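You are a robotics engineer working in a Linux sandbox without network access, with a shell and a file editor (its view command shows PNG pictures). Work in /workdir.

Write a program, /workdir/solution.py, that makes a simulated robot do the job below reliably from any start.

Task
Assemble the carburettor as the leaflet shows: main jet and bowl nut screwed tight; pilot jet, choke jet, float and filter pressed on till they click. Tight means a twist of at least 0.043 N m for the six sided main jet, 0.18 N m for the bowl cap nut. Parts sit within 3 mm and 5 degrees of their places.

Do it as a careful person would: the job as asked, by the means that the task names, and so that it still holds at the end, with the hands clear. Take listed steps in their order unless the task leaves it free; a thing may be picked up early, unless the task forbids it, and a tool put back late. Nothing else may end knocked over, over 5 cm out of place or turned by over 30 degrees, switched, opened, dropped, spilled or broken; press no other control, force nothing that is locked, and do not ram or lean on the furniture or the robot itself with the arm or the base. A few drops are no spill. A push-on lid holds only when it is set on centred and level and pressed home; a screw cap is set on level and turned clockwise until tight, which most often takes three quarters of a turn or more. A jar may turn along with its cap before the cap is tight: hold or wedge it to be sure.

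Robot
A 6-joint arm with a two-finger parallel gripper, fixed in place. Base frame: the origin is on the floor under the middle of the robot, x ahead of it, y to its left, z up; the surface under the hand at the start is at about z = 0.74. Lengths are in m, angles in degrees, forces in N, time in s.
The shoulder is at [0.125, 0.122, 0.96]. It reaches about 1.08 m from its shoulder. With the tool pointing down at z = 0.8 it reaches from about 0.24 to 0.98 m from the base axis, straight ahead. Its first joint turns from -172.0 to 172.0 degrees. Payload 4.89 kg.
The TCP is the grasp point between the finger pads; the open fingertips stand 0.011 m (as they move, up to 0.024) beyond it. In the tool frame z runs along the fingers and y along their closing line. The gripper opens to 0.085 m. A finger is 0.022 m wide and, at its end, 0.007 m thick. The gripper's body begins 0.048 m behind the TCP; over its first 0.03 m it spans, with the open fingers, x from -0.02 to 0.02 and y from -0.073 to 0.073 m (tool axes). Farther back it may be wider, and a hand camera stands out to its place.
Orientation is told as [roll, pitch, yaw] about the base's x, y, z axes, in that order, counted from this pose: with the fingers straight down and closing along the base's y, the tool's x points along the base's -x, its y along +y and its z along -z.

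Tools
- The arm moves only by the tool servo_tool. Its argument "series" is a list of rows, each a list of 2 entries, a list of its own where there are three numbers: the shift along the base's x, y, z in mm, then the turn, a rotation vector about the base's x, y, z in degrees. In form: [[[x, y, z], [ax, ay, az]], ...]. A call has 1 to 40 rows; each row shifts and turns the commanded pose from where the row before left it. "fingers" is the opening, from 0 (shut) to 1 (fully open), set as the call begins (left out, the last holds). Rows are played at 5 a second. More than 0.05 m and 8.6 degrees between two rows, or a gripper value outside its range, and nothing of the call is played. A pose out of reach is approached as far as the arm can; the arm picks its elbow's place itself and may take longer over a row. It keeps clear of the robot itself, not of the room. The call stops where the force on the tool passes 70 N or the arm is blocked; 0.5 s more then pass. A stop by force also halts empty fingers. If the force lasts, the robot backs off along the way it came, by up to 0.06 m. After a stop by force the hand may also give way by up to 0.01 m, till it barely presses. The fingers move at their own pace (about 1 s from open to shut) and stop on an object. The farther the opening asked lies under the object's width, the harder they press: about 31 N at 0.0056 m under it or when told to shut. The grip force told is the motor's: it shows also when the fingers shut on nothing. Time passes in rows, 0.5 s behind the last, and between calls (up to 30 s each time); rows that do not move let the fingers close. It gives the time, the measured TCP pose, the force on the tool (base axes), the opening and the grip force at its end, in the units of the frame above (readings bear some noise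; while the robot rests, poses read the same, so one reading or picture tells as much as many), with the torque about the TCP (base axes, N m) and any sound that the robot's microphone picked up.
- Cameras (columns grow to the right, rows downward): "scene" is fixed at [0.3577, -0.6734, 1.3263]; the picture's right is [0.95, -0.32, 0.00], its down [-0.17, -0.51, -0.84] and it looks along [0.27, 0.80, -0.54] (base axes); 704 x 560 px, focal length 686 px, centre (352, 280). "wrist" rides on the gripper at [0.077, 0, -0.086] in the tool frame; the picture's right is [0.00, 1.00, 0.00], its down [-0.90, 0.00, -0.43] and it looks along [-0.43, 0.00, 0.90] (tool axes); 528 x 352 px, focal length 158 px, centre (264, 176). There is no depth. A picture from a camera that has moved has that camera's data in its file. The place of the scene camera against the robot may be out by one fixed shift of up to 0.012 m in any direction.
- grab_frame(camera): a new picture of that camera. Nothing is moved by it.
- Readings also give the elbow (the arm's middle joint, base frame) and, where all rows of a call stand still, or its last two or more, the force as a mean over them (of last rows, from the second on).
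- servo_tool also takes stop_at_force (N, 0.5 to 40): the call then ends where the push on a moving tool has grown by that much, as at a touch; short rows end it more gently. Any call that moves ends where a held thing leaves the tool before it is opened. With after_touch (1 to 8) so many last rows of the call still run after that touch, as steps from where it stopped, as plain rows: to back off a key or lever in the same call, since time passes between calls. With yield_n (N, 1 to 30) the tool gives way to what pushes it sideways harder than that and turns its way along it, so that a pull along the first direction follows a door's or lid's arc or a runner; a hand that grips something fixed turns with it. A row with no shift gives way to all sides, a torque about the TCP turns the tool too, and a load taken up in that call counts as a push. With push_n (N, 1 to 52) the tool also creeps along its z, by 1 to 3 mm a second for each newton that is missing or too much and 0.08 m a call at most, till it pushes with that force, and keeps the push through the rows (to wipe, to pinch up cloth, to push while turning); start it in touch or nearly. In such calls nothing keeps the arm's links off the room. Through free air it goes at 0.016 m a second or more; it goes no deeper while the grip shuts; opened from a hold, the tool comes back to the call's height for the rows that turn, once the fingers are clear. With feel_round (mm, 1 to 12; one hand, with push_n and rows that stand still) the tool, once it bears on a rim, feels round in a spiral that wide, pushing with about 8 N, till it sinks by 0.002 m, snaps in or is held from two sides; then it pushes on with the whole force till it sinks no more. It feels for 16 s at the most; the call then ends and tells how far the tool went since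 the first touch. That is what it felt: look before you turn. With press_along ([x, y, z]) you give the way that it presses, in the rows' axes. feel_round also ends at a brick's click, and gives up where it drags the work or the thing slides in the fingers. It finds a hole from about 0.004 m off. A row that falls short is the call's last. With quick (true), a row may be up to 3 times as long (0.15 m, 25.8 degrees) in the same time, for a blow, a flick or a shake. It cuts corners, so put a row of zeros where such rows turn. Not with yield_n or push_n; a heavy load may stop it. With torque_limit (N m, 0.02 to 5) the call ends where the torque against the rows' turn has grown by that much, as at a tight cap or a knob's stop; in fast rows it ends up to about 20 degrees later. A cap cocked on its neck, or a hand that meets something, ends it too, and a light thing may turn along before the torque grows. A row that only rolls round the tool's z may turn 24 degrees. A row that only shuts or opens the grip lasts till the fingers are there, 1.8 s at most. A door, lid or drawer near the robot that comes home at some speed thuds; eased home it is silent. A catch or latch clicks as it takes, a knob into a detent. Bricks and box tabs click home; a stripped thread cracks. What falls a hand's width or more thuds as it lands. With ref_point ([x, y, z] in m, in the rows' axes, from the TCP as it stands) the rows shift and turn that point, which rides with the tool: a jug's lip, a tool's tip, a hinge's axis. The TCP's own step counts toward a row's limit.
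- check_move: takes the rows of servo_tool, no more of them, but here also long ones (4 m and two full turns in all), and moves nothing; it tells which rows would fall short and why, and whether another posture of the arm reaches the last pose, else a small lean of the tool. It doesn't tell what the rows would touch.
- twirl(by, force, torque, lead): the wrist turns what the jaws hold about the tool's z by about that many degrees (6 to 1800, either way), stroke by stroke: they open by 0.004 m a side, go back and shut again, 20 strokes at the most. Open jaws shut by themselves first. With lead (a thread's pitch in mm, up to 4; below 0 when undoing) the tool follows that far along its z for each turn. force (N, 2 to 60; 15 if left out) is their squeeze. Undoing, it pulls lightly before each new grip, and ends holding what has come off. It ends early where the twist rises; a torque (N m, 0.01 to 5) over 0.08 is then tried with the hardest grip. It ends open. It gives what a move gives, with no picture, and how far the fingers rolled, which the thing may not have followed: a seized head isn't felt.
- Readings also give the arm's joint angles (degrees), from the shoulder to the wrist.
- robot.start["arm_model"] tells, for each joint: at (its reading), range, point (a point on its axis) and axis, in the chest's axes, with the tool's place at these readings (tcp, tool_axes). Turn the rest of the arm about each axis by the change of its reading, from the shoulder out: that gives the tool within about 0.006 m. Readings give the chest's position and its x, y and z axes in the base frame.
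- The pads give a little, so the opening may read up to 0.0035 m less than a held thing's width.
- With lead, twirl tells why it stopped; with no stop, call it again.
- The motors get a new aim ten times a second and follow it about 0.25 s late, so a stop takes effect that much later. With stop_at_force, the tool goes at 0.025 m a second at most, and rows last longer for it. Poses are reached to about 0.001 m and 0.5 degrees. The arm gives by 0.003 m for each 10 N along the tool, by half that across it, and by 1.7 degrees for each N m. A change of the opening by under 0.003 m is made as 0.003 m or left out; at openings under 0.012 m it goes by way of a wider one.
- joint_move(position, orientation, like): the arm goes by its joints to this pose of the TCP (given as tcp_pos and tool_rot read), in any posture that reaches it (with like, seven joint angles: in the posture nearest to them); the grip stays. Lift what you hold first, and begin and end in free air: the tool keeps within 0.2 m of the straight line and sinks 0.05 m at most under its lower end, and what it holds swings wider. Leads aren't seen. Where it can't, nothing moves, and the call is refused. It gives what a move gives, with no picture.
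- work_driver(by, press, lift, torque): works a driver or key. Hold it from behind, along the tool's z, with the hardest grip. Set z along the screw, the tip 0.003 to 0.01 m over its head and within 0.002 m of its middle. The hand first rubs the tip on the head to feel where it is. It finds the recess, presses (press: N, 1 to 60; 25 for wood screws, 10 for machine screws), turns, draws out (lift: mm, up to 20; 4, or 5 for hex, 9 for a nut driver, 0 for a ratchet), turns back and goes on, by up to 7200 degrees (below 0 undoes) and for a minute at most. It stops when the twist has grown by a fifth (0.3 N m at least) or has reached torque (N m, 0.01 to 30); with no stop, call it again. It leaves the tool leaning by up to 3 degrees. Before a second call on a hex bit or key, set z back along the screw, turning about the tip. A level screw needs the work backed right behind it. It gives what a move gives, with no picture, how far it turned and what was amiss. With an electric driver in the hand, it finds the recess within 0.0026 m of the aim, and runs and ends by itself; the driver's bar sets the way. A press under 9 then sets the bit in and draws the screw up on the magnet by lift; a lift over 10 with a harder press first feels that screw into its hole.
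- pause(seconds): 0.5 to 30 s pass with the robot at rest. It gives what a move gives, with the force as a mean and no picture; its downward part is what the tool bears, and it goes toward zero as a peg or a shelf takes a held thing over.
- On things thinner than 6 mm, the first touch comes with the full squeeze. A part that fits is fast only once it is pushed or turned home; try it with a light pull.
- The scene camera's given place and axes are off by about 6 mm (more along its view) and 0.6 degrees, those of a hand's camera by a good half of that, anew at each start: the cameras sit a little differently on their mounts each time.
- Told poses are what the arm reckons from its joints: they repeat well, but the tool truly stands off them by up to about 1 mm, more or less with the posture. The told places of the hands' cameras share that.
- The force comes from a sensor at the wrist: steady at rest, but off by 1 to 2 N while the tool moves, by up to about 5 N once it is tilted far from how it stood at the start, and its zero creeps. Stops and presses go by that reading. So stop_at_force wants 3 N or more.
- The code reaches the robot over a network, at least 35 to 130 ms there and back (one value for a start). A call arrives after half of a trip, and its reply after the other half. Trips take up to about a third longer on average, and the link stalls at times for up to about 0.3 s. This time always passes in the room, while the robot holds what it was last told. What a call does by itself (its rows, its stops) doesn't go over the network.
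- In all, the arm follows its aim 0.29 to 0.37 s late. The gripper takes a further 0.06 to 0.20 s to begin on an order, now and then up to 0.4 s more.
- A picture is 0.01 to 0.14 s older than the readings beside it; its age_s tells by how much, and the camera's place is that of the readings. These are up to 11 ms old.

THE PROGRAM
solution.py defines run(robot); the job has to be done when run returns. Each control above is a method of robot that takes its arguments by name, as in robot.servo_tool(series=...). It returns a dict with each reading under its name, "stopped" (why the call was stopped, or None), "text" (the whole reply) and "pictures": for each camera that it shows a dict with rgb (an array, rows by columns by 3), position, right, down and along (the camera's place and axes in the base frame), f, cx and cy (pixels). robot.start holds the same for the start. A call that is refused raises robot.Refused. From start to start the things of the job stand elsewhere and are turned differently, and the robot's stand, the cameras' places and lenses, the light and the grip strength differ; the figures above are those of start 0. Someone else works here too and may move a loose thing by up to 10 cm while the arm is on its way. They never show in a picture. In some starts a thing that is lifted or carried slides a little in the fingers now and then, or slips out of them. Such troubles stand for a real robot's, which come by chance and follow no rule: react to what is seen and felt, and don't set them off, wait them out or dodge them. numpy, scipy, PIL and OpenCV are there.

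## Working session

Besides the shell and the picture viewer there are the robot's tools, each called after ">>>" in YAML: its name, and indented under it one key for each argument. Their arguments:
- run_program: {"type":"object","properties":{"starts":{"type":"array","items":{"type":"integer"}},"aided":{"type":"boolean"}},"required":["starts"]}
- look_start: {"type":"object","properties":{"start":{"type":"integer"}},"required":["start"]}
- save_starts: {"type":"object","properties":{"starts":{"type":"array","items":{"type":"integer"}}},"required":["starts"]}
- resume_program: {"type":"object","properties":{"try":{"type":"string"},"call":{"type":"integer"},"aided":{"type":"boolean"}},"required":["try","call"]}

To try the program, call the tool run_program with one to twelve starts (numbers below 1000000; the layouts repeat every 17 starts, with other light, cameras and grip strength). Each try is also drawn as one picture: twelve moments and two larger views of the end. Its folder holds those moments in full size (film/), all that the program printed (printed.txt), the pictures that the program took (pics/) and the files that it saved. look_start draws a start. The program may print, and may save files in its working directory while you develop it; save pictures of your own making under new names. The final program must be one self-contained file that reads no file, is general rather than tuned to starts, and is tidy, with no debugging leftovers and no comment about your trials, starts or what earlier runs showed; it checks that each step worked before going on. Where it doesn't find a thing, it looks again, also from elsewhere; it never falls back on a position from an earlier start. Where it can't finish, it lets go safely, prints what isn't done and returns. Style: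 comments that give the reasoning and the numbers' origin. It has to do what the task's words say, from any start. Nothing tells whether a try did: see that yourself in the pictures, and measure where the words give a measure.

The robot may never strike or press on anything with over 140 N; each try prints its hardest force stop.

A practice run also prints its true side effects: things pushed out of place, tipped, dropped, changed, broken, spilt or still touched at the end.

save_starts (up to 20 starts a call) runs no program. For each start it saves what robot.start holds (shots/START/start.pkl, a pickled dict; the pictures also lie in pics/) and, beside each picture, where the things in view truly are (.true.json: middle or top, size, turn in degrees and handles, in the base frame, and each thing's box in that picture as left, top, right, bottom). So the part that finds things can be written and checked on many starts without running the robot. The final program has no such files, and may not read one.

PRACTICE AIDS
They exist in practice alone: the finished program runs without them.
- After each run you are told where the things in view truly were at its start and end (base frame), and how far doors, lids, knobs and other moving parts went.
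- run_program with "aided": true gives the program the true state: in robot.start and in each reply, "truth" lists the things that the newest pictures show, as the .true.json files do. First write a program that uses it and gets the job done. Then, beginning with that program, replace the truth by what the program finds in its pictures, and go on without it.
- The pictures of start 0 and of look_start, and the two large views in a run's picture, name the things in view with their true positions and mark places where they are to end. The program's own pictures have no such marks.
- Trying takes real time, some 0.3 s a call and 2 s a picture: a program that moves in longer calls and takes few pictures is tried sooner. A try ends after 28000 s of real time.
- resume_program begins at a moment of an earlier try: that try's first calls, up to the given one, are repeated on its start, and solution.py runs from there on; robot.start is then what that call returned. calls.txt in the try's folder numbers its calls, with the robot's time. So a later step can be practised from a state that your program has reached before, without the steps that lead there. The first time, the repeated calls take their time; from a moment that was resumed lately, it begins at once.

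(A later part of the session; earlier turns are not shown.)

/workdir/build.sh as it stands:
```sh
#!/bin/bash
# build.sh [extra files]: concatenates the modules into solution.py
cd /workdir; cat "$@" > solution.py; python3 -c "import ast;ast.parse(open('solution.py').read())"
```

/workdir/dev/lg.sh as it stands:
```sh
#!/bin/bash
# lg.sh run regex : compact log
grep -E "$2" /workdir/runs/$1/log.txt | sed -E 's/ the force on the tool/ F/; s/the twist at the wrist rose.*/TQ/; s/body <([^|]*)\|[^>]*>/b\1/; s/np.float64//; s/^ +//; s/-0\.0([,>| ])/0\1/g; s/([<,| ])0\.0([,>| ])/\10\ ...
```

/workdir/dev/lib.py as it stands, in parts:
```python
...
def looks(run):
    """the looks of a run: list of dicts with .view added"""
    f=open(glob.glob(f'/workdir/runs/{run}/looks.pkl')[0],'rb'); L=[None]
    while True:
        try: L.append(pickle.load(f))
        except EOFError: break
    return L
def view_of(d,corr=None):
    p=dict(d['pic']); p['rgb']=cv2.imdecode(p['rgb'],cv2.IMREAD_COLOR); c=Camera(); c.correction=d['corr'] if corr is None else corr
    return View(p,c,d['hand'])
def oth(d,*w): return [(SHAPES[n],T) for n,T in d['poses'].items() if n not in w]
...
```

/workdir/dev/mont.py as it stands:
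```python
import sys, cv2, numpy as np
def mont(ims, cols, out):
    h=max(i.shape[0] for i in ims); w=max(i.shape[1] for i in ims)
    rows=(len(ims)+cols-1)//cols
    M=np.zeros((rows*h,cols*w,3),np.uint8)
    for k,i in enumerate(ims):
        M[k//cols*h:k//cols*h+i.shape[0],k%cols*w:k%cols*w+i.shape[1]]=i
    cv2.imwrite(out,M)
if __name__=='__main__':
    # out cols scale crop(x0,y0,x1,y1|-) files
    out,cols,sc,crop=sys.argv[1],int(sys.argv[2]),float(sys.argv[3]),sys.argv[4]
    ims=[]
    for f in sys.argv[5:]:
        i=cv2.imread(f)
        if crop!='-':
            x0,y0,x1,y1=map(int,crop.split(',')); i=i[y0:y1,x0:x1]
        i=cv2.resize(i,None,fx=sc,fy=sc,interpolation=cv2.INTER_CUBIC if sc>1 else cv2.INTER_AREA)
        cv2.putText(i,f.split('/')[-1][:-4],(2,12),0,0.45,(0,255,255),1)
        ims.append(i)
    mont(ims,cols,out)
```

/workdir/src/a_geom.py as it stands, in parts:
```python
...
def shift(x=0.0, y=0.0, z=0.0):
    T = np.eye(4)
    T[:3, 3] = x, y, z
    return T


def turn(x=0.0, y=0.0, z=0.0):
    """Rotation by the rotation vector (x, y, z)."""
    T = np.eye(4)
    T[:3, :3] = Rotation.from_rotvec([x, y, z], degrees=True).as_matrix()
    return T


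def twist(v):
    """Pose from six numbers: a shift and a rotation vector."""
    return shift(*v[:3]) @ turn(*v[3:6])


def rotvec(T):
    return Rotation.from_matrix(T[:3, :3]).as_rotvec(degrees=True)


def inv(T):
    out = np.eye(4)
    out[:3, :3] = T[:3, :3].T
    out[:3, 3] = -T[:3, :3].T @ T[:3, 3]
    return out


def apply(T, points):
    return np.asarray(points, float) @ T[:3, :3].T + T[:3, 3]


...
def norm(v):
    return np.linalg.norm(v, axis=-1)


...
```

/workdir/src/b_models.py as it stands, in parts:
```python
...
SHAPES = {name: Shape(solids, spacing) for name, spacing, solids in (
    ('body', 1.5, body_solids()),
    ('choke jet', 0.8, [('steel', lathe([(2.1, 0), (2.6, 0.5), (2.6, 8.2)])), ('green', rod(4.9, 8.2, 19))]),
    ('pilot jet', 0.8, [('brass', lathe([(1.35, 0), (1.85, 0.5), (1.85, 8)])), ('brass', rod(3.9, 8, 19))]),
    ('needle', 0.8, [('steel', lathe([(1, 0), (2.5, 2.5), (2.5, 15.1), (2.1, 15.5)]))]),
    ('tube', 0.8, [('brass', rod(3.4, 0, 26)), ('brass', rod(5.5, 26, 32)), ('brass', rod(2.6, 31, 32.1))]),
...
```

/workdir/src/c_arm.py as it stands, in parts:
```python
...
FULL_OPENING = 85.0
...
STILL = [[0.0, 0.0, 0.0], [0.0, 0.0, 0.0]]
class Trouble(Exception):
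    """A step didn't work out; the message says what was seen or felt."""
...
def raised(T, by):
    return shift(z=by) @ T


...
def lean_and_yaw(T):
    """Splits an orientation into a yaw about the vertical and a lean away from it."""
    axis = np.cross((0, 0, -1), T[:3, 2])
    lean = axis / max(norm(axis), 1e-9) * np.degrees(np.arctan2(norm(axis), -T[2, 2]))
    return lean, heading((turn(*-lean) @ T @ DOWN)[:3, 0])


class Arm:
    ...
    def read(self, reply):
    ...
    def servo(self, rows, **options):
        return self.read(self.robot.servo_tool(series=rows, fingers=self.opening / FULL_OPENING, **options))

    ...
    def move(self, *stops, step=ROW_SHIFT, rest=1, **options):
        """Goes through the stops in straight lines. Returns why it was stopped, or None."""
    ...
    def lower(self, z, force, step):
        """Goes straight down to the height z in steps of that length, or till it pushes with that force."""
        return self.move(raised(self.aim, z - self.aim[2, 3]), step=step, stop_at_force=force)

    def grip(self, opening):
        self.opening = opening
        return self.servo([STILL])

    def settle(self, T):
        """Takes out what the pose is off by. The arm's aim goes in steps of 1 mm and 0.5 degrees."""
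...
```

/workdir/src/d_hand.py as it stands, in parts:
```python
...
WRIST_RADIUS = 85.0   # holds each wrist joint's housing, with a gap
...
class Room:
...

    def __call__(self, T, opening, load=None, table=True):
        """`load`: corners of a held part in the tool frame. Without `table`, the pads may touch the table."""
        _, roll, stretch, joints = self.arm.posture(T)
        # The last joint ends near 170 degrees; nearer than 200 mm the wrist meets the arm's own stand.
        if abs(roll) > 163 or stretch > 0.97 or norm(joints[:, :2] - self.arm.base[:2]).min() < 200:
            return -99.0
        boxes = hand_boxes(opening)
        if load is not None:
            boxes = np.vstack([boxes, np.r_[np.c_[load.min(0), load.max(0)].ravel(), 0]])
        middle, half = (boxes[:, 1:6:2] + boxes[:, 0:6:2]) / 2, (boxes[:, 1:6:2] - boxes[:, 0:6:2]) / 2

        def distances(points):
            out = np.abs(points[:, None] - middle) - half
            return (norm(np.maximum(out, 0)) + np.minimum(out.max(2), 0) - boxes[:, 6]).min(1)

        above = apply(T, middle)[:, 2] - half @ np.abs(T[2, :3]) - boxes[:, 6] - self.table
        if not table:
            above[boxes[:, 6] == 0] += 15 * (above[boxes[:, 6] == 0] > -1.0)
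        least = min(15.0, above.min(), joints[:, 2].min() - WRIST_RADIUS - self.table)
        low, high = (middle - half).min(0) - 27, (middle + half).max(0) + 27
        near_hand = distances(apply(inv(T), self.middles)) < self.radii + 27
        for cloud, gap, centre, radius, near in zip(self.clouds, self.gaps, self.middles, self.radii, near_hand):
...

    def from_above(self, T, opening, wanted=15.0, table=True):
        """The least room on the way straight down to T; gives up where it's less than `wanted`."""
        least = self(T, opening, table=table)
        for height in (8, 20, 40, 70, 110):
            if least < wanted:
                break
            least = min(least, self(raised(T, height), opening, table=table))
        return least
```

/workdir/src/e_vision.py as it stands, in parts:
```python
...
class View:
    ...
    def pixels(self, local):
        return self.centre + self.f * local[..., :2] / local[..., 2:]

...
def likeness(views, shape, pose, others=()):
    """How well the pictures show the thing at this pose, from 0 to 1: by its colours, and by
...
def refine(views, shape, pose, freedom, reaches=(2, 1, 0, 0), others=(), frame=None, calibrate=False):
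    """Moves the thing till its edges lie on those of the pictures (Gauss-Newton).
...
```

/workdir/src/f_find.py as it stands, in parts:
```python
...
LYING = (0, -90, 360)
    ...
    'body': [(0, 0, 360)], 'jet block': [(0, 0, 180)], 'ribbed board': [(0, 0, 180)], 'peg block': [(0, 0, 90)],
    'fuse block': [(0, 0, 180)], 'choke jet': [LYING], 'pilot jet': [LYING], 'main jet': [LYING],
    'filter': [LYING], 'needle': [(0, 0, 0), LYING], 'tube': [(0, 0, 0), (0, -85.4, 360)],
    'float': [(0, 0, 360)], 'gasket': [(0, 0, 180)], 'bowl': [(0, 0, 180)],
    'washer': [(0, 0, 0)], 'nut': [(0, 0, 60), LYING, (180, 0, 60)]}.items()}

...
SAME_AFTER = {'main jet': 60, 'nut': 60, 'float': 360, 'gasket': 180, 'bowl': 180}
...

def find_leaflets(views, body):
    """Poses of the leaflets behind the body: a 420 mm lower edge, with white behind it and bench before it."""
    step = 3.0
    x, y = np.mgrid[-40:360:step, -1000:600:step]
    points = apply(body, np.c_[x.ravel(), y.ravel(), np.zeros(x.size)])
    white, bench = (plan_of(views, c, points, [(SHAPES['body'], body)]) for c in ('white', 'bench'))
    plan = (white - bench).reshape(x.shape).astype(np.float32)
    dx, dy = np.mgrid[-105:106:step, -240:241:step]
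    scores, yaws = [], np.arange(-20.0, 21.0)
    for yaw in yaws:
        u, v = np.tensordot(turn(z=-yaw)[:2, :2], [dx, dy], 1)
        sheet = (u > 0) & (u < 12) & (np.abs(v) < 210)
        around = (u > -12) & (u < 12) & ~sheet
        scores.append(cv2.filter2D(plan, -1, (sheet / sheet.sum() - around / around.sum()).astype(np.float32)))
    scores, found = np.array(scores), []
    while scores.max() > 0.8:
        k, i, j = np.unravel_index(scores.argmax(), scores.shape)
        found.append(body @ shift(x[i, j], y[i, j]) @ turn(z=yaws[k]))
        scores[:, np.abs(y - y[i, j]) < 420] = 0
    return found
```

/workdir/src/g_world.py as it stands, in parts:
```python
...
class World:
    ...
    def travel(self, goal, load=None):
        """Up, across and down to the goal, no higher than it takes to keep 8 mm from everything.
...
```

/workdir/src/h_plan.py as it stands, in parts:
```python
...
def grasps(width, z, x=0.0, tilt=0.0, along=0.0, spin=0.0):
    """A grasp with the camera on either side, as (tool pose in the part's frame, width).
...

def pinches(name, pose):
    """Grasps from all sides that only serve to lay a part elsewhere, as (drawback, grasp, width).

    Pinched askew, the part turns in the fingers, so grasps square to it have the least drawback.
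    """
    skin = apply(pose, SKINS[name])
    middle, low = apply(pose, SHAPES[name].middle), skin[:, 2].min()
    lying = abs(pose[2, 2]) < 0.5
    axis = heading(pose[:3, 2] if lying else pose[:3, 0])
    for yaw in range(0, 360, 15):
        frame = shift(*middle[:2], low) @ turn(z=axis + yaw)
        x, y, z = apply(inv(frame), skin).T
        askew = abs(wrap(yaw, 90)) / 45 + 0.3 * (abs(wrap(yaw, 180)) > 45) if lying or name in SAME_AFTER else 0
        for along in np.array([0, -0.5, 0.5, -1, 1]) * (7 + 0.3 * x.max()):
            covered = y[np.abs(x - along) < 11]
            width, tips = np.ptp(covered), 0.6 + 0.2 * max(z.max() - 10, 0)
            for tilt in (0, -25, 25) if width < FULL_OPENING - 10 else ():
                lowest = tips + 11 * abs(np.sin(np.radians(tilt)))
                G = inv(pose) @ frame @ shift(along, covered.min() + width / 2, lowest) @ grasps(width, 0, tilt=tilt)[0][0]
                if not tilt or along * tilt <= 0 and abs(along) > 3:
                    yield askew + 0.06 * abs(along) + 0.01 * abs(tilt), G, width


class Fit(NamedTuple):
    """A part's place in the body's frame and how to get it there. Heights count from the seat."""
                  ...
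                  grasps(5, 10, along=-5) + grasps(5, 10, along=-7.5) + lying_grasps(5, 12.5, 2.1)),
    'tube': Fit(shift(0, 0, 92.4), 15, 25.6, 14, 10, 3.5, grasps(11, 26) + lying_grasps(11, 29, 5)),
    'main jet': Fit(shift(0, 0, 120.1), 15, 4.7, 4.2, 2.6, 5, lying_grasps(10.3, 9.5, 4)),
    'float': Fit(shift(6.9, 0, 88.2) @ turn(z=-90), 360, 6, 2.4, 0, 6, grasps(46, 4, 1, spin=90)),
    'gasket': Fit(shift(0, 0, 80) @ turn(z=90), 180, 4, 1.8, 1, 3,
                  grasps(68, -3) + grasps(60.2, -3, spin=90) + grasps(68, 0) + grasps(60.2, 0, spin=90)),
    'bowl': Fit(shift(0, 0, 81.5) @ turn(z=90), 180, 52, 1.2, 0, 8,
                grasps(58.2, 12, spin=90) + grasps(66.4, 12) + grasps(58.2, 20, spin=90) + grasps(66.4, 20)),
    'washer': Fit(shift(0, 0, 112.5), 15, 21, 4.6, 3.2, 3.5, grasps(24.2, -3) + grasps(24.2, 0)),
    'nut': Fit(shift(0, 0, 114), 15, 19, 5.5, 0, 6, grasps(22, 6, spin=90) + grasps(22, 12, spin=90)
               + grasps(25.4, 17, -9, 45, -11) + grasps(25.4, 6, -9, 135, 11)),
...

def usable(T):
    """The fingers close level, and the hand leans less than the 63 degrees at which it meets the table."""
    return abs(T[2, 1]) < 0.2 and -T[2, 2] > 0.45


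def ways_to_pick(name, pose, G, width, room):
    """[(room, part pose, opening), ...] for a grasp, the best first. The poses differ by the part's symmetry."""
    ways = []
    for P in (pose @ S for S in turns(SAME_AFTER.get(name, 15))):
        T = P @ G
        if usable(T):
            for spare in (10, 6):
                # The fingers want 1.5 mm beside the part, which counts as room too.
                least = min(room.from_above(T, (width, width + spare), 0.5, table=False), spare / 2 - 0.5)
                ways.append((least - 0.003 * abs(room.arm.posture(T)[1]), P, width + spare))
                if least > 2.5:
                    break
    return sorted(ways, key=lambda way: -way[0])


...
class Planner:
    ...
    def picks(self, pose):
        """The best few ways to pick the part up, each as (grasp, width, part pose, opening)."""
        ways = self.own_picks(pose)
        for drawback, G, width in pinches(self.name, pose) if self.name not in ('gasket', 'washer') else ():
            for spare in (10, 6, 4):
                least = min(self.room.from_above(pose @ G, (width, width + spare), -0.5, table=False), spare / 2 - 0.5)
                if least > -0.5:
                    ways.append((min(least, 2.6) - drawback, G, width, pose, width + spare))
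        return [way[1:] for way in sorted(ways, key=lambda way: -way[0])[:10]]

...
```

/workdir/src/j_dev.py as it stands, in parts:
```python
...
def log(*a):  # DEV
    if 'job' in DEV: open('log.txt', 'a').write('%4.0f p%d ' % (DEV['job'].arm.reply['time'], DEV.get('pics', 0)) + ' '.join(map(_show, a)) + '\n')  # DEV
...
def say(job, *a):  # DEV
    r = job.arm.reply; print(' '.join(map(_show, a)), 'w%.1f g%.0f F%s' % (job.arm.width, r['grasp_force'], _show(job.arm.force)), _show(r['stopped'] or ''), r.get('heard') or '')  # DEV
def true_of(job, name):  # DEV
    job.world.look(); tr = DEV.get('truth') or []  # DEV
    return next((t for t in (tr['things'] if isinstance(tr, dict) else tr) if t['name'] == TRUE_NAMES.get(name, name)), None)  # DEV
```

>>> resume_program:
  try: "033_start3"
  call: 319
  aided: true

```text
start 3: the program ran to its end; ended at 789 s after 74 calls; force stops 0; side effects: none; picture: runs/034_start3/film.png
truly, at the start (base frame, m): float needle middle [0.606, -0.033, 0.748], turned -65.0 degrees; emulsion tube middle [0.789, -0.114, 0.756], turned -12.0 degrees; bowl gasket middle [0.55, -0.119, 0.755], turned -101.0 degrees; drilled float bowl middle [0.758, -0.212, 0.756], turned -109.0 degrees; fibre washer middle [0.66, 0.069, 0.758], turned -95.0 degrees; pilot jet middle [0.778, 0.138, 0.744], turned 49.0 degrees; choke jet middle [0.753, 0.062, 0.745], turned 164.0 degrees; six sided main jet middle [0.81, -0.067, 0.744], turned 180.0 degrees; twin float middle [0.533, 0.072, 0.749], turned 100.0 degrees; bowl cap nut middle [0.595, -0.33, 0.751], turned 46.0 degrees; fuel filter middle [0.639, -0.298, 0.751], turned 171.0 degrees; ribbed board middle [0.55, -0.119, 0.747], turned -101.0 degrees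; peg block middle [0.687, -0.312, 0.748], turned -110.0 degrees; jet block middle [0.64, 0.116, 0.748], turned -95.0 degrees
truly, at the end (base frame, m): emulsion tube middle [0.7, -0.04, 0.849], turned -7.0 degrees; bowl gasket middle [0.7, -0.04, 0.821], turned -90.0 degrees; drilled float bowl middle [0.7, -0.04, 0.837], turned -89.0 degrees; fibre washer middle [0.759, 0.096, 0.741], turned -99.0 degrees; jet block middle [0.64, 0.116, 0.748], turned -95.0 degrees; carburettor leaflet middle [0.947, -0.122, 0.873], turned -91.0 degrees; ribbed board middle [0.55, -0.119, 0.747], turned -101.0 degrees; peg block middle [0.687, -0.312, 0.748], turned -110.0 degrees
[0.759, 0.1, 0.741] 0
touch <-0.3,0.0,-0.3|0.1,-0.1,-0.0> w28.9 g0 F-1.1,-0.6,1.7  the force on the tool 
shut 24.50 0.62 w24.8 g0 F-0.3,0.1,1.7  
shut 24 0.72 w24.1 g0 F-0.9,-0.4,0.9  
shut 23.60 0.72 w24.1 g0 F-0.7,-0.6,0.5  
shut 23.20 1.42 w23.1 g0 F-0.5,-0.2,3.2  
shut 22.80 1.32 w23.1 g1 F0.0,-0.3,3.3  
shut 22.40 2.12 w22.8 g0 F-1.4,-0.2,4.5  
lift w22.8 g0 F-0.9,0.1,0.5  
   ([0.759, 0.097, 0.741], 0)
[0.759, 0.096, 0.741] 0
touch <2.4,0.4,-7.3|-0.2,-0.2,0.3> w29.9 g0 F-0.6,0.0,1.9  the force on the tool 
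shut 24 8.01 w24.1 g0 F-1.6,0.4,3.6  
shut 23.30 8.01 w24.1 g1 F-0.6,-0.8,2.2  
shut 22.60 8.11 w21.8 g0 F-1.0,0.1,3.5  
shut 21 8.21 w20.7 g0 F0.0,-0.9,2.0  
lift w20.7 g0 F-1.1,-0.7,0.3  
   ([0.759, 0.096, 0.741], 0)
[0.759, 0.096, 0.741] 0
touch <-11.0,-0.1,-11.0|0.2,-0.9,0.0> w29.6 g0 F-2.3,-2.3,4.1  the force on the tool 
shut 24 15.83 w23.5 g1 F-1.0,-0.4,4.2  
shut 23.30 16.13 w23.5 g0 F-0.1,-1.8,0.6  
shut 22.60 16.13 w22.8 g0 F0.2,-2.1,0.4  
shut 21 16.23 w20.7 g0 F0.2,-1.9,0.4  
lift w20.7 g0 F0.3,-1.7,-0.7  
   ([0.759, 0.096, 0.741], 0)
end
Not fitted: washer, nut, filter
```

```bash
cd /workdir && cat > dev/x3.py <<'EOF'
def experiment(job):
    arm, w = job.arm, job.world
    for tilt, asks in ((15, (24, 23.3, 22.6, 21)), (45, (24, 23.3, 22.6, 21))):
        t = true_of(job, 'washer'); print(t['centre'], t['tilt'])
        c = np.array(t['centre'])*1000
        P = shift(c[0], c[1], 740) @ turn(z=lean_and_yaw(arm.pose)[1])
        room = w.room('washer')
        T = max((P @ G for s in range(0,360,30) for G, _ in grasps(30, 0, tilt=tilt, along=11, spin=s)), key=lambda T: room(T, 30, table=False) - 0.01*norm(rotvec(T@inv(arm.pose))))
        arm.opening = 30
        w.travel(raised(T, 40)); arm.settle(raised(T, 6))
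        arm.lower(T[2,3]-4, 4, 1.2); say(job, 'touch', (arm.pose-T)[:3,3])
        for ask in asks:
            arm.grip(30); arm.grip(ask); arm.servo([STILL]*2); say(job, 'shut', ask, (arm.pose-T)[2,3])
            if arm.reply['grasp_force'] > 2: break
        try:
            arm.move(raised(arm.aim, 15), step=5); say(job, 'lift')
            t = true_of(job, 'washer'); print('  ', t and (t['centre'], t['tilt']))
            arm.move(raised(T, 1), step=5)
        except Trouble as e: print(e)
        arm.grip(34); arm.move(raised(arm.aim, 30))
    P = w.poses['ribbed board']
    T = P @ grasps(32, 14, spin=0)[0][0]
    T = max((T, T @ turn(z=180)), key=lambda T: w.room('ribbed board')(T, 40, table=False))
    arm.opening = 24
    w.travel(raised(T, 40)); arm.settle(raised(T, 6)); arm.lower(T[2,3]-4, 3, 1.2); say(job, 'rib top', (arm.pose-T)[2,3])
    T = arm.pose
    for d in (1, 2, 3, 4):
        arm.grip(38); arm.settle(raised(T, -d))
        for ask in (31.5, 30):
            arm.grip(38); arm.grip(ask); arm.servo([STILL]*2); say(job, 'depth', d, ask, (arm.pose-T)[2,3])
    arm.grip(40); arm.move(raised(arm.aim, 30))
    raise Trouble('end')
EOF
./build.sh src/[a-j]_*.py dev/x3.py
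```

```text
(no output)
```

>>> resume_program:
  try: "033_start3"
  call: 319
  aided: true

```text
start 3: the program ran to its end; ended at 794 s after 76 calls; force stops 0; side effects: none; picture: runs/035_start3/film.png
truly, at the start (base frame, m): float needle middle [0.606, -0.033, 0.748], turned -65.0 degrees; emulsion tube middle [0.789, -0.114, 0.756], turned -12.0 degrees; bowl gasket middle [0.55, -0.119, 0.755], turned -101.0 degrees; drilled float bowl middle [0.758, -0.212, 0.756], turned -109.0 degrees; fibre washer middle [0.66, 0.069, 0.758], turned -95.0 degrees; pilot jet middle [0.778, 0.138, 0.744], turned 49.0 degrees; choke jet middle [0.753, 0.062, 0.745], turned 164.0 degrees; six sided main jet middle [0.81, -0.067, 0.744], turned 180.0 degrees; twin float middle [0.533, 0.072, 0.749], turned 100.0 degrees; bowl cap nut middle [0.595, -0.33, 0.751], turned 46.0 degrees; fuel filter middle [0.639, -0.298, 0.751], turned 171.0 degrees; ribbed board middle [0.55, -0.119, 0.747], turned -101.0 degrees; peg block middle [0.687, -0.312, 0.748], turned -110.0 degrees; jet block middle [0.64, 0.116, 0.748], turned -95.0 degrees
truly, at the end (base frame, m): emulsion tube middle [0.7, -0.04, 0.849], turned -7.0 degrees; bowl gasket middle [0.7, -0.04, 0.821], turned -90.0 degrees; drilled float bowl middle [0.7, -0.04, 0.837], turned -89.0 degrees; fibre washer middle [0.758, 0.1, 0.741], turned -101.0 degrees; six sided main jet middle [0.7, -0.04, 0.867], turned -43.0 degrees; fuel filter middle [0.639, -0.298, 0.751], turned 171.0 degrees; ribbed board middle [0.55, -0.119, 0.747], turned -100.0 degrees; peg block middle [0.687, -0.312, 0.748], turned -110.0 degrees; jet block middle [0.64, 0.116, 0.748], turned -95.0 degrees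; carburettor leaflet middle [0.947, -0.122, 0.873], turned -91.0 degrees; slotted block middle [0.68, -0.485, 0.748], turned -90.0 degrees; ten amp fuse middle [0.653, -0.5, 0.759], turned -90.0 degrees
[0.759, 0.1, 0.741] 0
touch 0.3,0.4,0.4 w28.9 g0 F-1.0,-0.3,1.6  the force on the tool 
shut 24 0.68 w24.1 g0 F-0.5,-0.7,1.3  
shut 23.30 0.68 w23.5 g2 F-0.3,0.6,1.3  
shut 22.60 0.78 w23.1 g3 F-0.5,-0.2,1.6  
lift w22.1 g0 F-0.1,-0.9,0.3  
   ([0.758, 0.1, 0.741], 0)
[0.758, 0.1, 0.741] 0
touch -0.3,-0.1,0.1 w30.3 g0 F0.6,0.6,1.3  the force on the tool 
shut 24 0.37 w24.5 g0 F0.8,1.0,2.2  
shut 23.30 0.37 w23.1 g0 F1.0,0.4,1.1  
shut 22.60 0.37 w22.1 g6 F0.9,1.2,2.7  
lift w22.1 g6 F0.5,0.1,0.7  
   ([0.758, 0.1, 0.755], 0)
rib top 0.42 w23.5 g0 F-0.4,-0.4,0.6  the force on the tool 
depth 1 31.50 -0.90 w31.6 g0 F-0.7,-0.3,0.9  
depth 1 30 -0.60 w29.6 g0 F-0.6,-0.1,1.6  
depth 2 31.50 -1.70 w31.6 g0 F-0.4,-0.8,-0.1  
depth 2 30 -1.10 w29.6 g0 F-0.7,-0.5,2.6  
depth 3 31.50 -3.90 w32.0 g1 F-0.2,-0.4,1.0  
depth 3 30 -3.90 w32.0 g17 F-0.2,-0.6,0.6  
depth 4 31.50 -3.60 w32.0 g3 F0.0,-0.5,0.4  
depth 4 30 -3.60 w32.0 g18 F-0.2,-0.4,0.7  
end
Not fitted: washer, nut, filter
```

```bash
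cd /workdir
dev/lg.sh 032_start0 'pilot|tube|at part|felt' 150 | sed -n '3,50p'; awk '$2>210 && $2<268' runs/032_start0/calls.txt | tr '\n' ' ' | sed 's/ s servo_tool/s/g; s/ s grab_frame/G/g'
```

```text
113 p18 at part <0.3,0.2,0.7|-0.2,0.1,0>  F
155 p22 felt -0.84
155 p22 at part <1.0,-0.2,-0.2|-0.3,0.4,-0.1>  F
195 p26   see pilot jet [0.71, 0.49, 0.27]
195 p26 plan pilot jet <661.1,-165.1,744.7|-33.0,-85.5,-33.0> ((2.7), 8)
203 p27 last look pilot jet 0.62 TRUE -0.1,-0.3,-0.7 tilt 90
210 p27 at part <0.5,-0.3,1.2|-0.3,0.1,-0.1> None
211 p27 grip pilot jet 8.20 30.60
217 p28 TROUBLE pilot jet it slipped out of the fingers
232 p32   see pilot jet [0.72, 0.49]
232 p32 plan pilot jet <582.5,-101.1,744.7|109.2,-31.2,109.2> ((0.9), 5)
250 p33 last look pilot jet 0.61 TRUE -0.5,0.1,-0.7 tilt 90
256 p33 felt -0.47
256 p33 at part <0.3,-0.1,0.6|-0.4,-0.2,0>  F
257 p33 grip pilot jet 8.20 30.40
265 p34 TROUBLE pilot jet it slipped out of the fingers
278 p38   see pilot jet [0.75, 0.5]
278 p38 plan pilot jet <569.1,-161.5,744.7|-1.4,-90.0,-1.4> ((4.4), 0)
287 p39 last look pilot jet 0.66 TRUE -0.6,0.2,-0.7 tilt 90
292 p39 felt -0.98
292 p39 at part <0.7,-0.2,0.1|-0.2,0,-0.1>  F
293 p39 grip pilot jet 8.20 31.20
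302 p41 hover pilot jet b0.1,0.6,-0.1 hand <-1.0,0,0|0,1.1,0> 0.73 0.87 TRUE -0.8,-0.1,-0.5 tilt 3
309 p41 offer pilot jet 0.00 0 <0,-0.4,2.7|-1.0,-0.7,-0.2> -1.8,-1.0,-0.7 None
322 p41 feel pilot jet 1.09  F
326 p41 done pilot jet
344 p44 at part <-1.0,0.6,0.2|0.1,0,0.3> None
386 p48   see tube [0.67, 0.23, 0.23, 0.2]
386 p48 plan tube <758.2,-98.8,740.8|0,0,0.9> ((4.5), 0)
395 p49 last look tube 0.79 TRUE -0.2,-0.2,-0.9 tilt 0
401 p49 at part <-0.2,0.5,-0.2|-0.2,-0.2,-0.1> None
402 p49 grip tube 10.10 31.30
404 p49 TROUBLE tube it slipped out of the fingers
426 p53   see tube [0.67, 0.26, 0.25, 0.2]
426 p53 plan tube <758.3,-98.1,740.8|0,0,-3.5> ((4.5), 0)
432 p54 last look tube 0.80 TRUE -0.3,0.1,-0.9 tilt 0
437 p54 at part <0.1,-0.3,0.1|0.3,0.1,0> None
439 p54 grip tube 10.50 31.10
444 p56 hover tube b0,0.2,0 hand <0.5,0,-0.3|0,-0.9,0> 0.55 0.55 TRUE -0.3,0.6,-0.3 tilt 1
454 p56 offer tube 0.00 0 <0,-0.1,4.5|-0.4,-0.1,-0.4> 0,-1.1,-0.5 None
463 p56 feel tube -0.34  F
465 p56 done tube
487 p59 felt -0.83
487 p59 at part <0.1,0.4,0.7|-0.1,0.2,-0.2>  F
644 p64 at part <0.8,-1.2,0.5|-0.3,-0.2,0.2> None
685 p69 at part <-0.3,0.8,2.3|0.1,0.3,0.2> None
739 p76 at part <0.3,-0.2,0.1|-0.1,0.1,0.1> None
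790 p83 at part <0,-0.1,0|-0.3,0.1,-0.1> None
88 210.1s 89 211.4s 90 212.9s 91 213.0G 92 216.8s 93 218.6s 94 222.9s 95 223.0G 96 226.3s 97 226.4G 98 228.7s 99 228.8G 100 232.5s 101 232.6G 102 249.5s 103 249.6G 104 251.0s 105 253.3s 106 255.6s 107 256.9s 108 258.4s 109 258.5G 110 265.0s 111 266.7s 
```

```bash
cd /workdir && cat > dev/hov.py <<'EOF'
import sys,glob,re,collections
import numpy as np
R=collections.defaultdict(list); O=collections.defaultdict(list)
for pat in sys.argv[1:]:
  for f in sorted(glob.glob(f'/workdir/runs/{pat}/log.txt')):
    for l in open(f):
        m=re.search(r'hover (.*) body .* hand <(.*)\|(.*)> (\S+) (\S+) (TRUE (\S+) tilt (\S+))?',l)
        if m: R[m[1]].append((f.split('/')[3],m[2],m[3],m[4],m[5],m[7],m[8]))
        m=re.search(r'offer (\D*) 0(.00)? 0 <(.*)\|',l)
        if m: O[m[1]].append(m[3].split(',')[2])
for n,r in R.items():
    fit=np.array([[float(x) for x in (a[1]+','+a[2]).split(',')] for a in r]); big=(np.abs(fit[:,[0,2]]).max(1)>1.3)|(np.abs(fit[:,4])>3)
    tr=np.array([a[5] is not None and np.abs([float(x) for x in a[5].split(',')]).max()>1.6 for a in r])
    print(n,len(r),'sd',fit[~tr][:,[0,2,4]].std(0).round(1),'depths',' '.join(O[n]))
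    for a,b,t in zip(r,big,tr):
        if b or t: print('    ',*a)
EOF
python3 dev/hov.py '029*' '03[012]*'; grep -c hemmed runs/032*/log.txt
```

```text
choke jet 17 sd [0.9 0.8 2.1] depths 1.9 0.9 1.1 1.4 2.7 1.4 2.2 2.7 1.8 2.2 3.0 2.5 2.7
     029_start0 -4.6,0.0,0.9 -0.0,8.7,-0.0 0.46 0.44 0.0,2.3,-1.0 8
     029_start2 1.8,0.0,-0.4 0.0,-1.3,0.0 0.68 0.85 0.2,0.9,0.7 1
     029_start4 -0.9,0.0,1.7 0.0,1.1,0.0 0.74 0.83 -0.9,0.3,0.0 1
     030_start1 -0.8,-0.0,1.4 -0.0,-1.0,-0.0 0.75 0.77 -0.4,0.0,0.8 1
     030_start10 1.4,-0.0,-0.1 -0.0,-2.9,-0.0 0.68 0.72 -0.4,0.4,-0.7 2
     030_start13 0.5,0.0,0.9 0.0,-6.8,-0.0 0.77 0.76 -0.1,0.5,-0.1 1
     030_start3 1.5,0.0,0.8 -0.0,-5.2,0.0 0.38 0.43 0.0,0.6,0.3 0
     030_start5 0.8,-0.0,-0.6 0.0,-3.3,0.0 0.75 0.79 0.0,0.0,1.4 1
     032_start10 1.5,0.0,-0.7 -0.0,-2.7,0.0 0.41 0.45 -0.9,0.3,-0.6 0
     032_start3 1.7,0.0,0.8 -0.0,-5.9,0.0 0.45 0.46 -0.1,0.0,-0.2 0
pilot jet 17 sd [1.  1.  2.5] depths 6.3 2.2 1.1 6.7 1.4 2.0 3.0 2.2 1.9 2.7 2.3 2.4 2.0
     029_start0 0.6,-0.0,-1.4 0.0,2.9,-0.0 0.50 0.46 0.9,-0.6,-0.1 1
     029_start9 1.1,0.0,-0.6 0.0,-3.2,0.0 0.70 0.71 -0.2,-0.3,0.3 0
     030_start0 1.3,-0.0,1.6 -0.0,2.7,-0.0 0.62 0.48 0.2,-0.3,-0.2 0
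     030_start10 1.3,-0.0,-0.9 0.0,-5.0,0.0 0.64 0.63 -0.8,-0.6,-0.3 1
     031_start5 2.2,-0.0,-0.8 0.0,-5.9,0.0 0.62 0.72 0.2,-0.5,-0.8 2
     032_start3 -2.7,0.0,2.5 -0.0,2.2,0.0 0.56 0.51 -0.4,-0.1,-0.7 2
needle 47 sd [0.6 0.2 0.8] depths 19.6 20.4 20.1 20.2 20.3 20.3 20.3 20.0 19.5 20.6 20.9 20.2 20.6 20.5 19.1 20.7 20.6 20.8 20.7 20.6 20.8 20.7 20.0 19.9 20.5 20.1 20.3 19.9 20.8 20.1 20.8 19.6 20.7 21.1 21.0 20.3 4.7 4.1 4.5 4.8 3.8 5.2 5.0
     030_start3 2.8,-0.0,-0.2 -0.0,-4.0,-0.0 0.54 0.42 -0.3,0.2,-0.2 1
     030_start3 -0.2,0.0,-0.1 0.0,0.1,0.0 0.41 0.47 0.2,0.8,-1.7 1
     030_start3 2.4,-0.0,-0.3 -0.0,-3.4,-0.0 0.49 0.39 -0.2,0.4,-0.1 1
tube 11 sd [0.9 0.8 0.5] depths 24.8 5.0 5.0 4.5 25.1 3.7 3.9
     032_start1 -1.9,-0.0,2.5 0.0,-0.7,0.0 0.59 0.64 -0.4,-0.5,-0.2 1
     032_start3 1.5,0.0,-0.7 0.0,-1.9,0.0 0.61 0.62 -0.5,-0.0,-0.2 0
main jet 11 sd [2.3 1.8 5.5] depths 3.3 3.8 4.0 2.8 2.2 2.2 3.4
     029_start0 2.1,0.0,-0.2 0.0,-6.9,0.0 0.42 0.47 -0.5,0.3,0.2 2
     029_start2 1.6,0.0,-0.8 0.0,-3.2,0.0 0.20 0.27 -0.7,0.8,0.5 1
     029_start4 2.6,0.0,-0.6 0.0,-6.6,-0.0 0.31 0.44 -0.8,-0.6,0.3 1
     029_start9 0.7,-0.0,0.8 0.0,-3.1,-0.0 0.41 0.47 -0.2,0.5,-0.2 1
     031_start0 -1.3,-0.0,2.1 0.0,-0.3,0.0 0.66 0.65 -0.6,0.0,0.1 1
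     031_start13 0.3,-0.0,-0.3 -0.0,-4.7,-0.0 0.34 0.44 -0.2,0.3,0.0 1
     031_start5 -4.7,-0.0,3.5 -0.0,10.0,-0.0 0.27 0.35 0.3,0.1,-1.3 0
     032_start0 -4.6,0.0,3.5 0.0,9.8,0.0 0.53 0.57 0.4,0.0,-0.6 1
     032_start1 -0.6,0.0,-2.5 -0.0,2.7,0.0 0.44 0.51 0.3,0.1,0.0 2
     032_start10 -0.5,0.0,1.6 0.0,-0.4,0.0 0.41 0.44 -0.5,-0.2,-0.1 0
     032_start3 -2.0,0.0,1.5 0.0,0.4,-0.0 0.15 0.29 0.7,0.4,-0.4 1
float 12 sd [0.8 0.4 0.5] depths 1.5 1.8 1.4 1.4 1.6 2.2 1.8
     029_start0 -0.2,0.0,2.3 0.0,0.2,0.0 0.31 0.36 -0.6,-0.2,-3.1 1
     029_start2 -1.6,-0.0,-0.8 0.0,1.7,-0.0 0.44 0.45 0.3,-0.1,-0.7 0
gasket 11 sd [0.2 0.4 0.3] depths 0.1 -0.2 0.0 0.3 -0.4 0.1 0.1
bowl 11 sd [0.3 0.4 0.3] depths -0.2 -0.1 0.1 -0.1 0.0 0.1 0.5
washer 6 sd [0.5 0.8 0.5] depths 3.8 3.8 3.1 2.6 2.8 3.4
     031_start0 -0.5,0.0,-1.4 -0.0,0.8,0.0 0.51 0.62 1.4,-0.8,-0.2 0
nut 7 sd [0.5 0.7 0.2] depths 3.4 3.3 4.2 7.1 3.8 5.5 3.8
     031_start0 -1.4,0.0,1.9 0.0,0.6,0.0 0.61 0.63 0.1,-0.3,-1.0 1
     031_start5 -1.2,-0.0,1.5 -0.0,0.7,-0.0 0.67 0.71 0.3,-0.4,-0.5 0
     032_start0 1.1,0.0,2.0 -0.0,0.3,0.0 0.48 0.65 -0.1,0.3,-3.9 0
     032_start1 -0.3,-0.0,1.8 -0.0,-0.5,-0.0 0.61 0.69 -0.0,-0.6,-2.4 1
filter 6 sd [0.8 0.6 1.3] depths 10.1 0.8 1.5 3.7 1.1 1.0
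     031_start0 -1.3,0.0,1.4 -0.0,-0.6,-0.0 0.65 0.68 -0.1,0.6,-0.2 0
     031_start13 -0.9,-0.0,1.6 -0.0,0.0,-0.0 0.56 0.58 0.8,0.5,-0.3 0
     031_start5 -0.0,0.0,1.7 0.0,-1.2,-0.0 0.39 0.37 0.4,0.3,0.0 0
     032_start0 -2.3,-0.0,2.6 -0.0,-0.5,-0.0 0.61 0.71 -0.0,-0.2,-3.5 0
     032_start1 1.1,-0.0,0.1 0.0,-3.1,-0.0 0.43 0.46 0.3,0.3,-0.5 1
runs/032_start0/log.txt:0
runs/032_start1/log.txt:1
runs/032_start10/log.txt:0
runs/032_start3/log.txt:0
```

```bash
cd /workdir && python3 - <<'EOF'
import re
def sub(f, a, b, n=1):
    s=open(f).read(); assert s.count(a)>=1, (f,a); assert n!=1 or s.count(a)==1,(f,a,s.count(a)); open(f,'w').write(s.replace(a,b))
# ---- Room with floor
sub('src/d_hand.py','''    def __call__(self, T, opening, load=None, table=True):
        """`load`: corners of a held part in the tool frame. Without `table`, the pads may touch the table."""''',
'''    def __call__(self, T, opening, load=None, floor=np.inf):
        """`load`: corners of a held part in the tool frame. `floor`: a level that the fingers may touch."""''')
sub('src/d_hand.py','''
        def distances(points):
            out = np.abs(points[:, None] - middle) - half
            return (norm(np.maximum(out, 0)) + np.minimum(out.max(2), 0) - boxes[:, 6]).min(1)

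        above = apply(T, middle)[:, 2] - half @ np.abs(T[2, :3]) - boxes[:, 6] - self.table
        if not table:
            above[boxes[:, 6] == 0] += 15 * (above[boxes[:, 6] == 0] > -1.0)
        least = min(15.0, above.min(), joints[:, 2].min() - WRIST_RADIUS - self.table)
''','''        bottom = apply(T, middle)[:, 2] - half @ np.abs(T[2, :3]) - boxes[:, 6]
        grazing = (boxes[:, 6] == 0) & (bottom > floor - 1)

        def distances(points):
            out = np.abs(points[:, None] - middle) - half
            excused = np.outer(points @ T[2, :3] + T[2, 3] < floor + 0.8, grazing)
            return (norm(np.maximum(out, 0)) + np.minimum(out.max(2), 0) - boxes[:, 6] + 15 * excused).min(1)

        least = min(15.0, bottom[~grazing].min() - self.table, joints[:, 2].min() - WRIST_RADIUS - self.table)
''')
sub('src/d_hand.py','''    def from_above(self, T, opening, wanted=15.0, table=True):''','''    def from_above(self, T, opening, wanted=15.0, floor=np.inf):''')
sub('src/d_hand.py','table=table','floor=floor',0)
sub('src/h_plan.py','(width, width + spare), 0.5, table=False)','(width, width + spare), 0.5, underside(name, pose))')
sub('src/h_plan.py','''                least = min(self.room.from_above(pose @ G, (width, width + spare), -0.5, table=False), spare / 2 - 0.5)
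''','''                least = min(self.room.from_above(pose @ G, (width, width + spare), -0.5, underside(self.name, pose)),
                            spare / 2 - 0.5)
''')
sub('src/h_plan.py','''def usable(T):
    """The fingers close level, and the hand leans less than the 63 degrees at which it meets the table."""
    return abs(T[2, 1]) < 0.2 and -T[2, 2] > 0.45
''','''def underside(name, pose):
    return apply(pose, SHAPES[name].corners)[:, 2].min()


def usable(T, slant=0.2):
    """The fingers close about level, and the hand leans less than the 63 degrees at which it meets the table."""
    return abs(T[2, 1]) < slant and -T[2, 2] > 0.45
''')
sub('src/h_plan.py','''        T = P @ G
        if usable(T):
            for spare in (10, 6):''','''        T = P @ G
        # A part that isn't round has to be taken as it leans.
        if usable(T, 0.45 if name in SAME_AFTER else 0.2):
            for spare in (10, 6):''')
sub('src/h_plan.py','''            for tilt in (0, -25, 25) if width < FULL_OPENING - 10 else ():''','''            for tilt in (0, -25, 25, -45, 45) if width < FULL_OPENING - 10 else ():''')
sub('src/h_plan.py','''def pinches(name, pose):''','''def flat_grasps(width, spin=0):
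    """Grasps of a thin, flat part by its edge.

    The pads' tips are bevelled by 2 mm, so upright they have to reach under the part. Where it lies
    flat on something, only their corners get hold of it.
    """
    return (grasps(width, -3, spin=spin) + grasps(width, 0, tilt=45, along=11, spin=spin)
            + grasps(width, 0, tilt=32, along=11, spin=spin))


def pinches(name, pose):''')
sub('src/h_plan.py','''    'gasket': Fit(shift(0, 0, 80) @ turn(z=90), 180, 4, 1.8, 1, 3,
                  grasps(68, -3) + grasps(60.2, -3, spin=90) + grasps(68, 0) + grasps(60.2, 0, spin=90)),''',
'''    'gasket': Fit(shift(0, 0, 80) @ turn(z=90), 180, 4, 3.2, 1, 3, flat_grasps(68) + flat_grasps(60.2, 90)),''')
sub('src/h_plan.py',"180, 52, 1.2, 0, 8,","180, 52, 7, 0, 8,")
sub('src/h_plan.py',"15, 21, 4.6, 3.2, 3.5, grasps(24.2, -3) + grasps(24.2, 0))","15, 21, 4.9, 3.2, 3.5, flat_grasps(24.2))")
sub('src/h_plan.py',"15, 19, 5.5, 0, 6,","15, 19, 13, 0, 6,")
sub('src/h_plan.py',"grasps(11, 26) + lying","grasps(11, 23.5) + lying")
# ---- rests
sub('src/f_find.py','''    'fuse block': [(0, 0, 180)], 'choke jet': [LYING], 'pilot jet': [LYING], 'main jet': [LYING],
    'filter': [LYING], 'needle': [(0, 0, 0), LYING], 'tube': [(0, 0, 0), (0, -85.4, 360)],
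    'float': [(0, 0, 360)], 'gasket': [(0, 0, 180)], 'bowl': [(0, 0, 180)],
    'washer': [(0, 0, 0)], 'nut': [(0, 0, 60), LYING, (180, 0, 60)]}.items()}''',
'''    'fuse block': [(0, 0, 180)], 'choke jet': [LYING, (180, 0, 0)], 'pilot jet': [LYING, (180, 0, 0)],
    'main jet': [LYING, (180, 0, 60)], 'filter': [LYING], 'needle': [(0, 0, 0), LYING],
    'tube': [(0, 0, 0), (0, -85.4, 360), (180, 0, 0)], 'gasket': [(0, 0, 180)], 'washer': [(0, 0, 0)],
    'float': [(0, 0, 360), (90, 0, 360), (180, 0, 360), (0, 90, 360), (0, -90, 360)],
    'bowl': [(0, 0, 180), (90, 0, 360), (0, 90, 360), (180, 0, 180)],
    'nut': [(0, 0, 60), LYING, (180, 0, 60)]}.items()}''')
sub('src/f_find.py','''def find_leaflets(''','''def leaning(views, name, pose, others):
    """The best fit with the height and lean set free, as (likeness, pose): a fallen part may lean on something."""
    shape, found = SHAPES[name], []
    ray = views[0].eye - apply(pose, shape.middle)
    for height in (0, -4, 4):
        start = shift(*ray * height / ray[2]) @ pose
        start = refine(views, shape, start, (4, 4, 4, 12, 12, 8), (3, 2, 2, 1, 0, 0), others)
        found.append((likeness(views, shape, start, others) or 0.0, start))
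    return max(found, key=lambda f: f[0])


def find_leaflets(''')
EOF
cat > dev/t22.py <<'EOF'
exec(open('lib.py').read())
import re
# free fit vs constrained on all 'plan' moments
for run in sys.argv[1:]:
    L=looks(run)
    for l in open(glob.glob(f'/workdir/runs/{run}/log.txt')[0]):
        m=re.search(r'p(\d+) plan (.*) <(.*)\|(.*?)>',l)
        if not m: continue
        k=int(m[1]); n=m[2]; P=twist([float(x) for x in (m[3]+','+m[4]).split(',')])
        ks=[j for j in range(k,k-5,-1) if abs(norm(view_of(L[j]).eye-apply(P,SHAPES[n].middle))-190)<55 and norm(view_of(L[j]).pixels(apply(inv(view_of(L[j]).pose),P[:3,3]))-(264,176))<45][:2]
        if not ks: continue
        V=[view_of(L[j]) for j in ks]; o=oth(L[k],n)
        s0=likeness(V,SHAPES[n],P,o); s,T=leaning(V,n,P,o)
        up=np.degrees(np.arccos(np.clip(T[:3,2]@P[:3,2],-1,1))); d=apply(T,SHAPES[n].middle)-apply(P,SHAPES[n].middle)
        if s-s0>0.02 or up>5: print(run,n,len(V),'%.2f %.2f lean %.0f'%(s0,s,up),d.round(1))
EOF
cd dev; python3 t22.py 032_start3 032_start0 032_start1 032_start10
```

```text
032_start3 bowl 2 0.60 0.63 lean 0 [-0.1  0.   0.5]
032_start3 washer 2 0.79 0.82 lean 2 [-0.1  0.   0.6]
032_start3 washer 2 0.68 0.83 lean 20 [-0.1  0.7 -2.2]
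032_start3 washer 2 0.62 0.79 lean 18 [ 0.4  0.8 -2.7]
032_start3 washer 2 0.62 0.78 lean 18 [ 0.8  0.2 -3. ]
032_start3 washer 2 0.63 0.79 lean 19 [ 0.8  0.6 -3.1]
032_start3 washer 2 0.63 0.80 lean 18 [ 0.8  0.6 -3.2]
032_start3 washer 2 0.64 0.78 lean 17 [ 0.9  0.5 -3.1]
032_start0 needle 2 0.55 0.62 lean 4 [0.1 0.3 0.5]
032_start0 bowl 2 0.74 0.76 lean 0 [ 0.  -0.1  0.4]
032_start1 pilot jet 2 0.71 0.74 lean 0 [-0.3  0.2  1.2]
032_start10 needle 2 0.53 0.60 lean 4 [ 0.1  0.6 -0.6]
```

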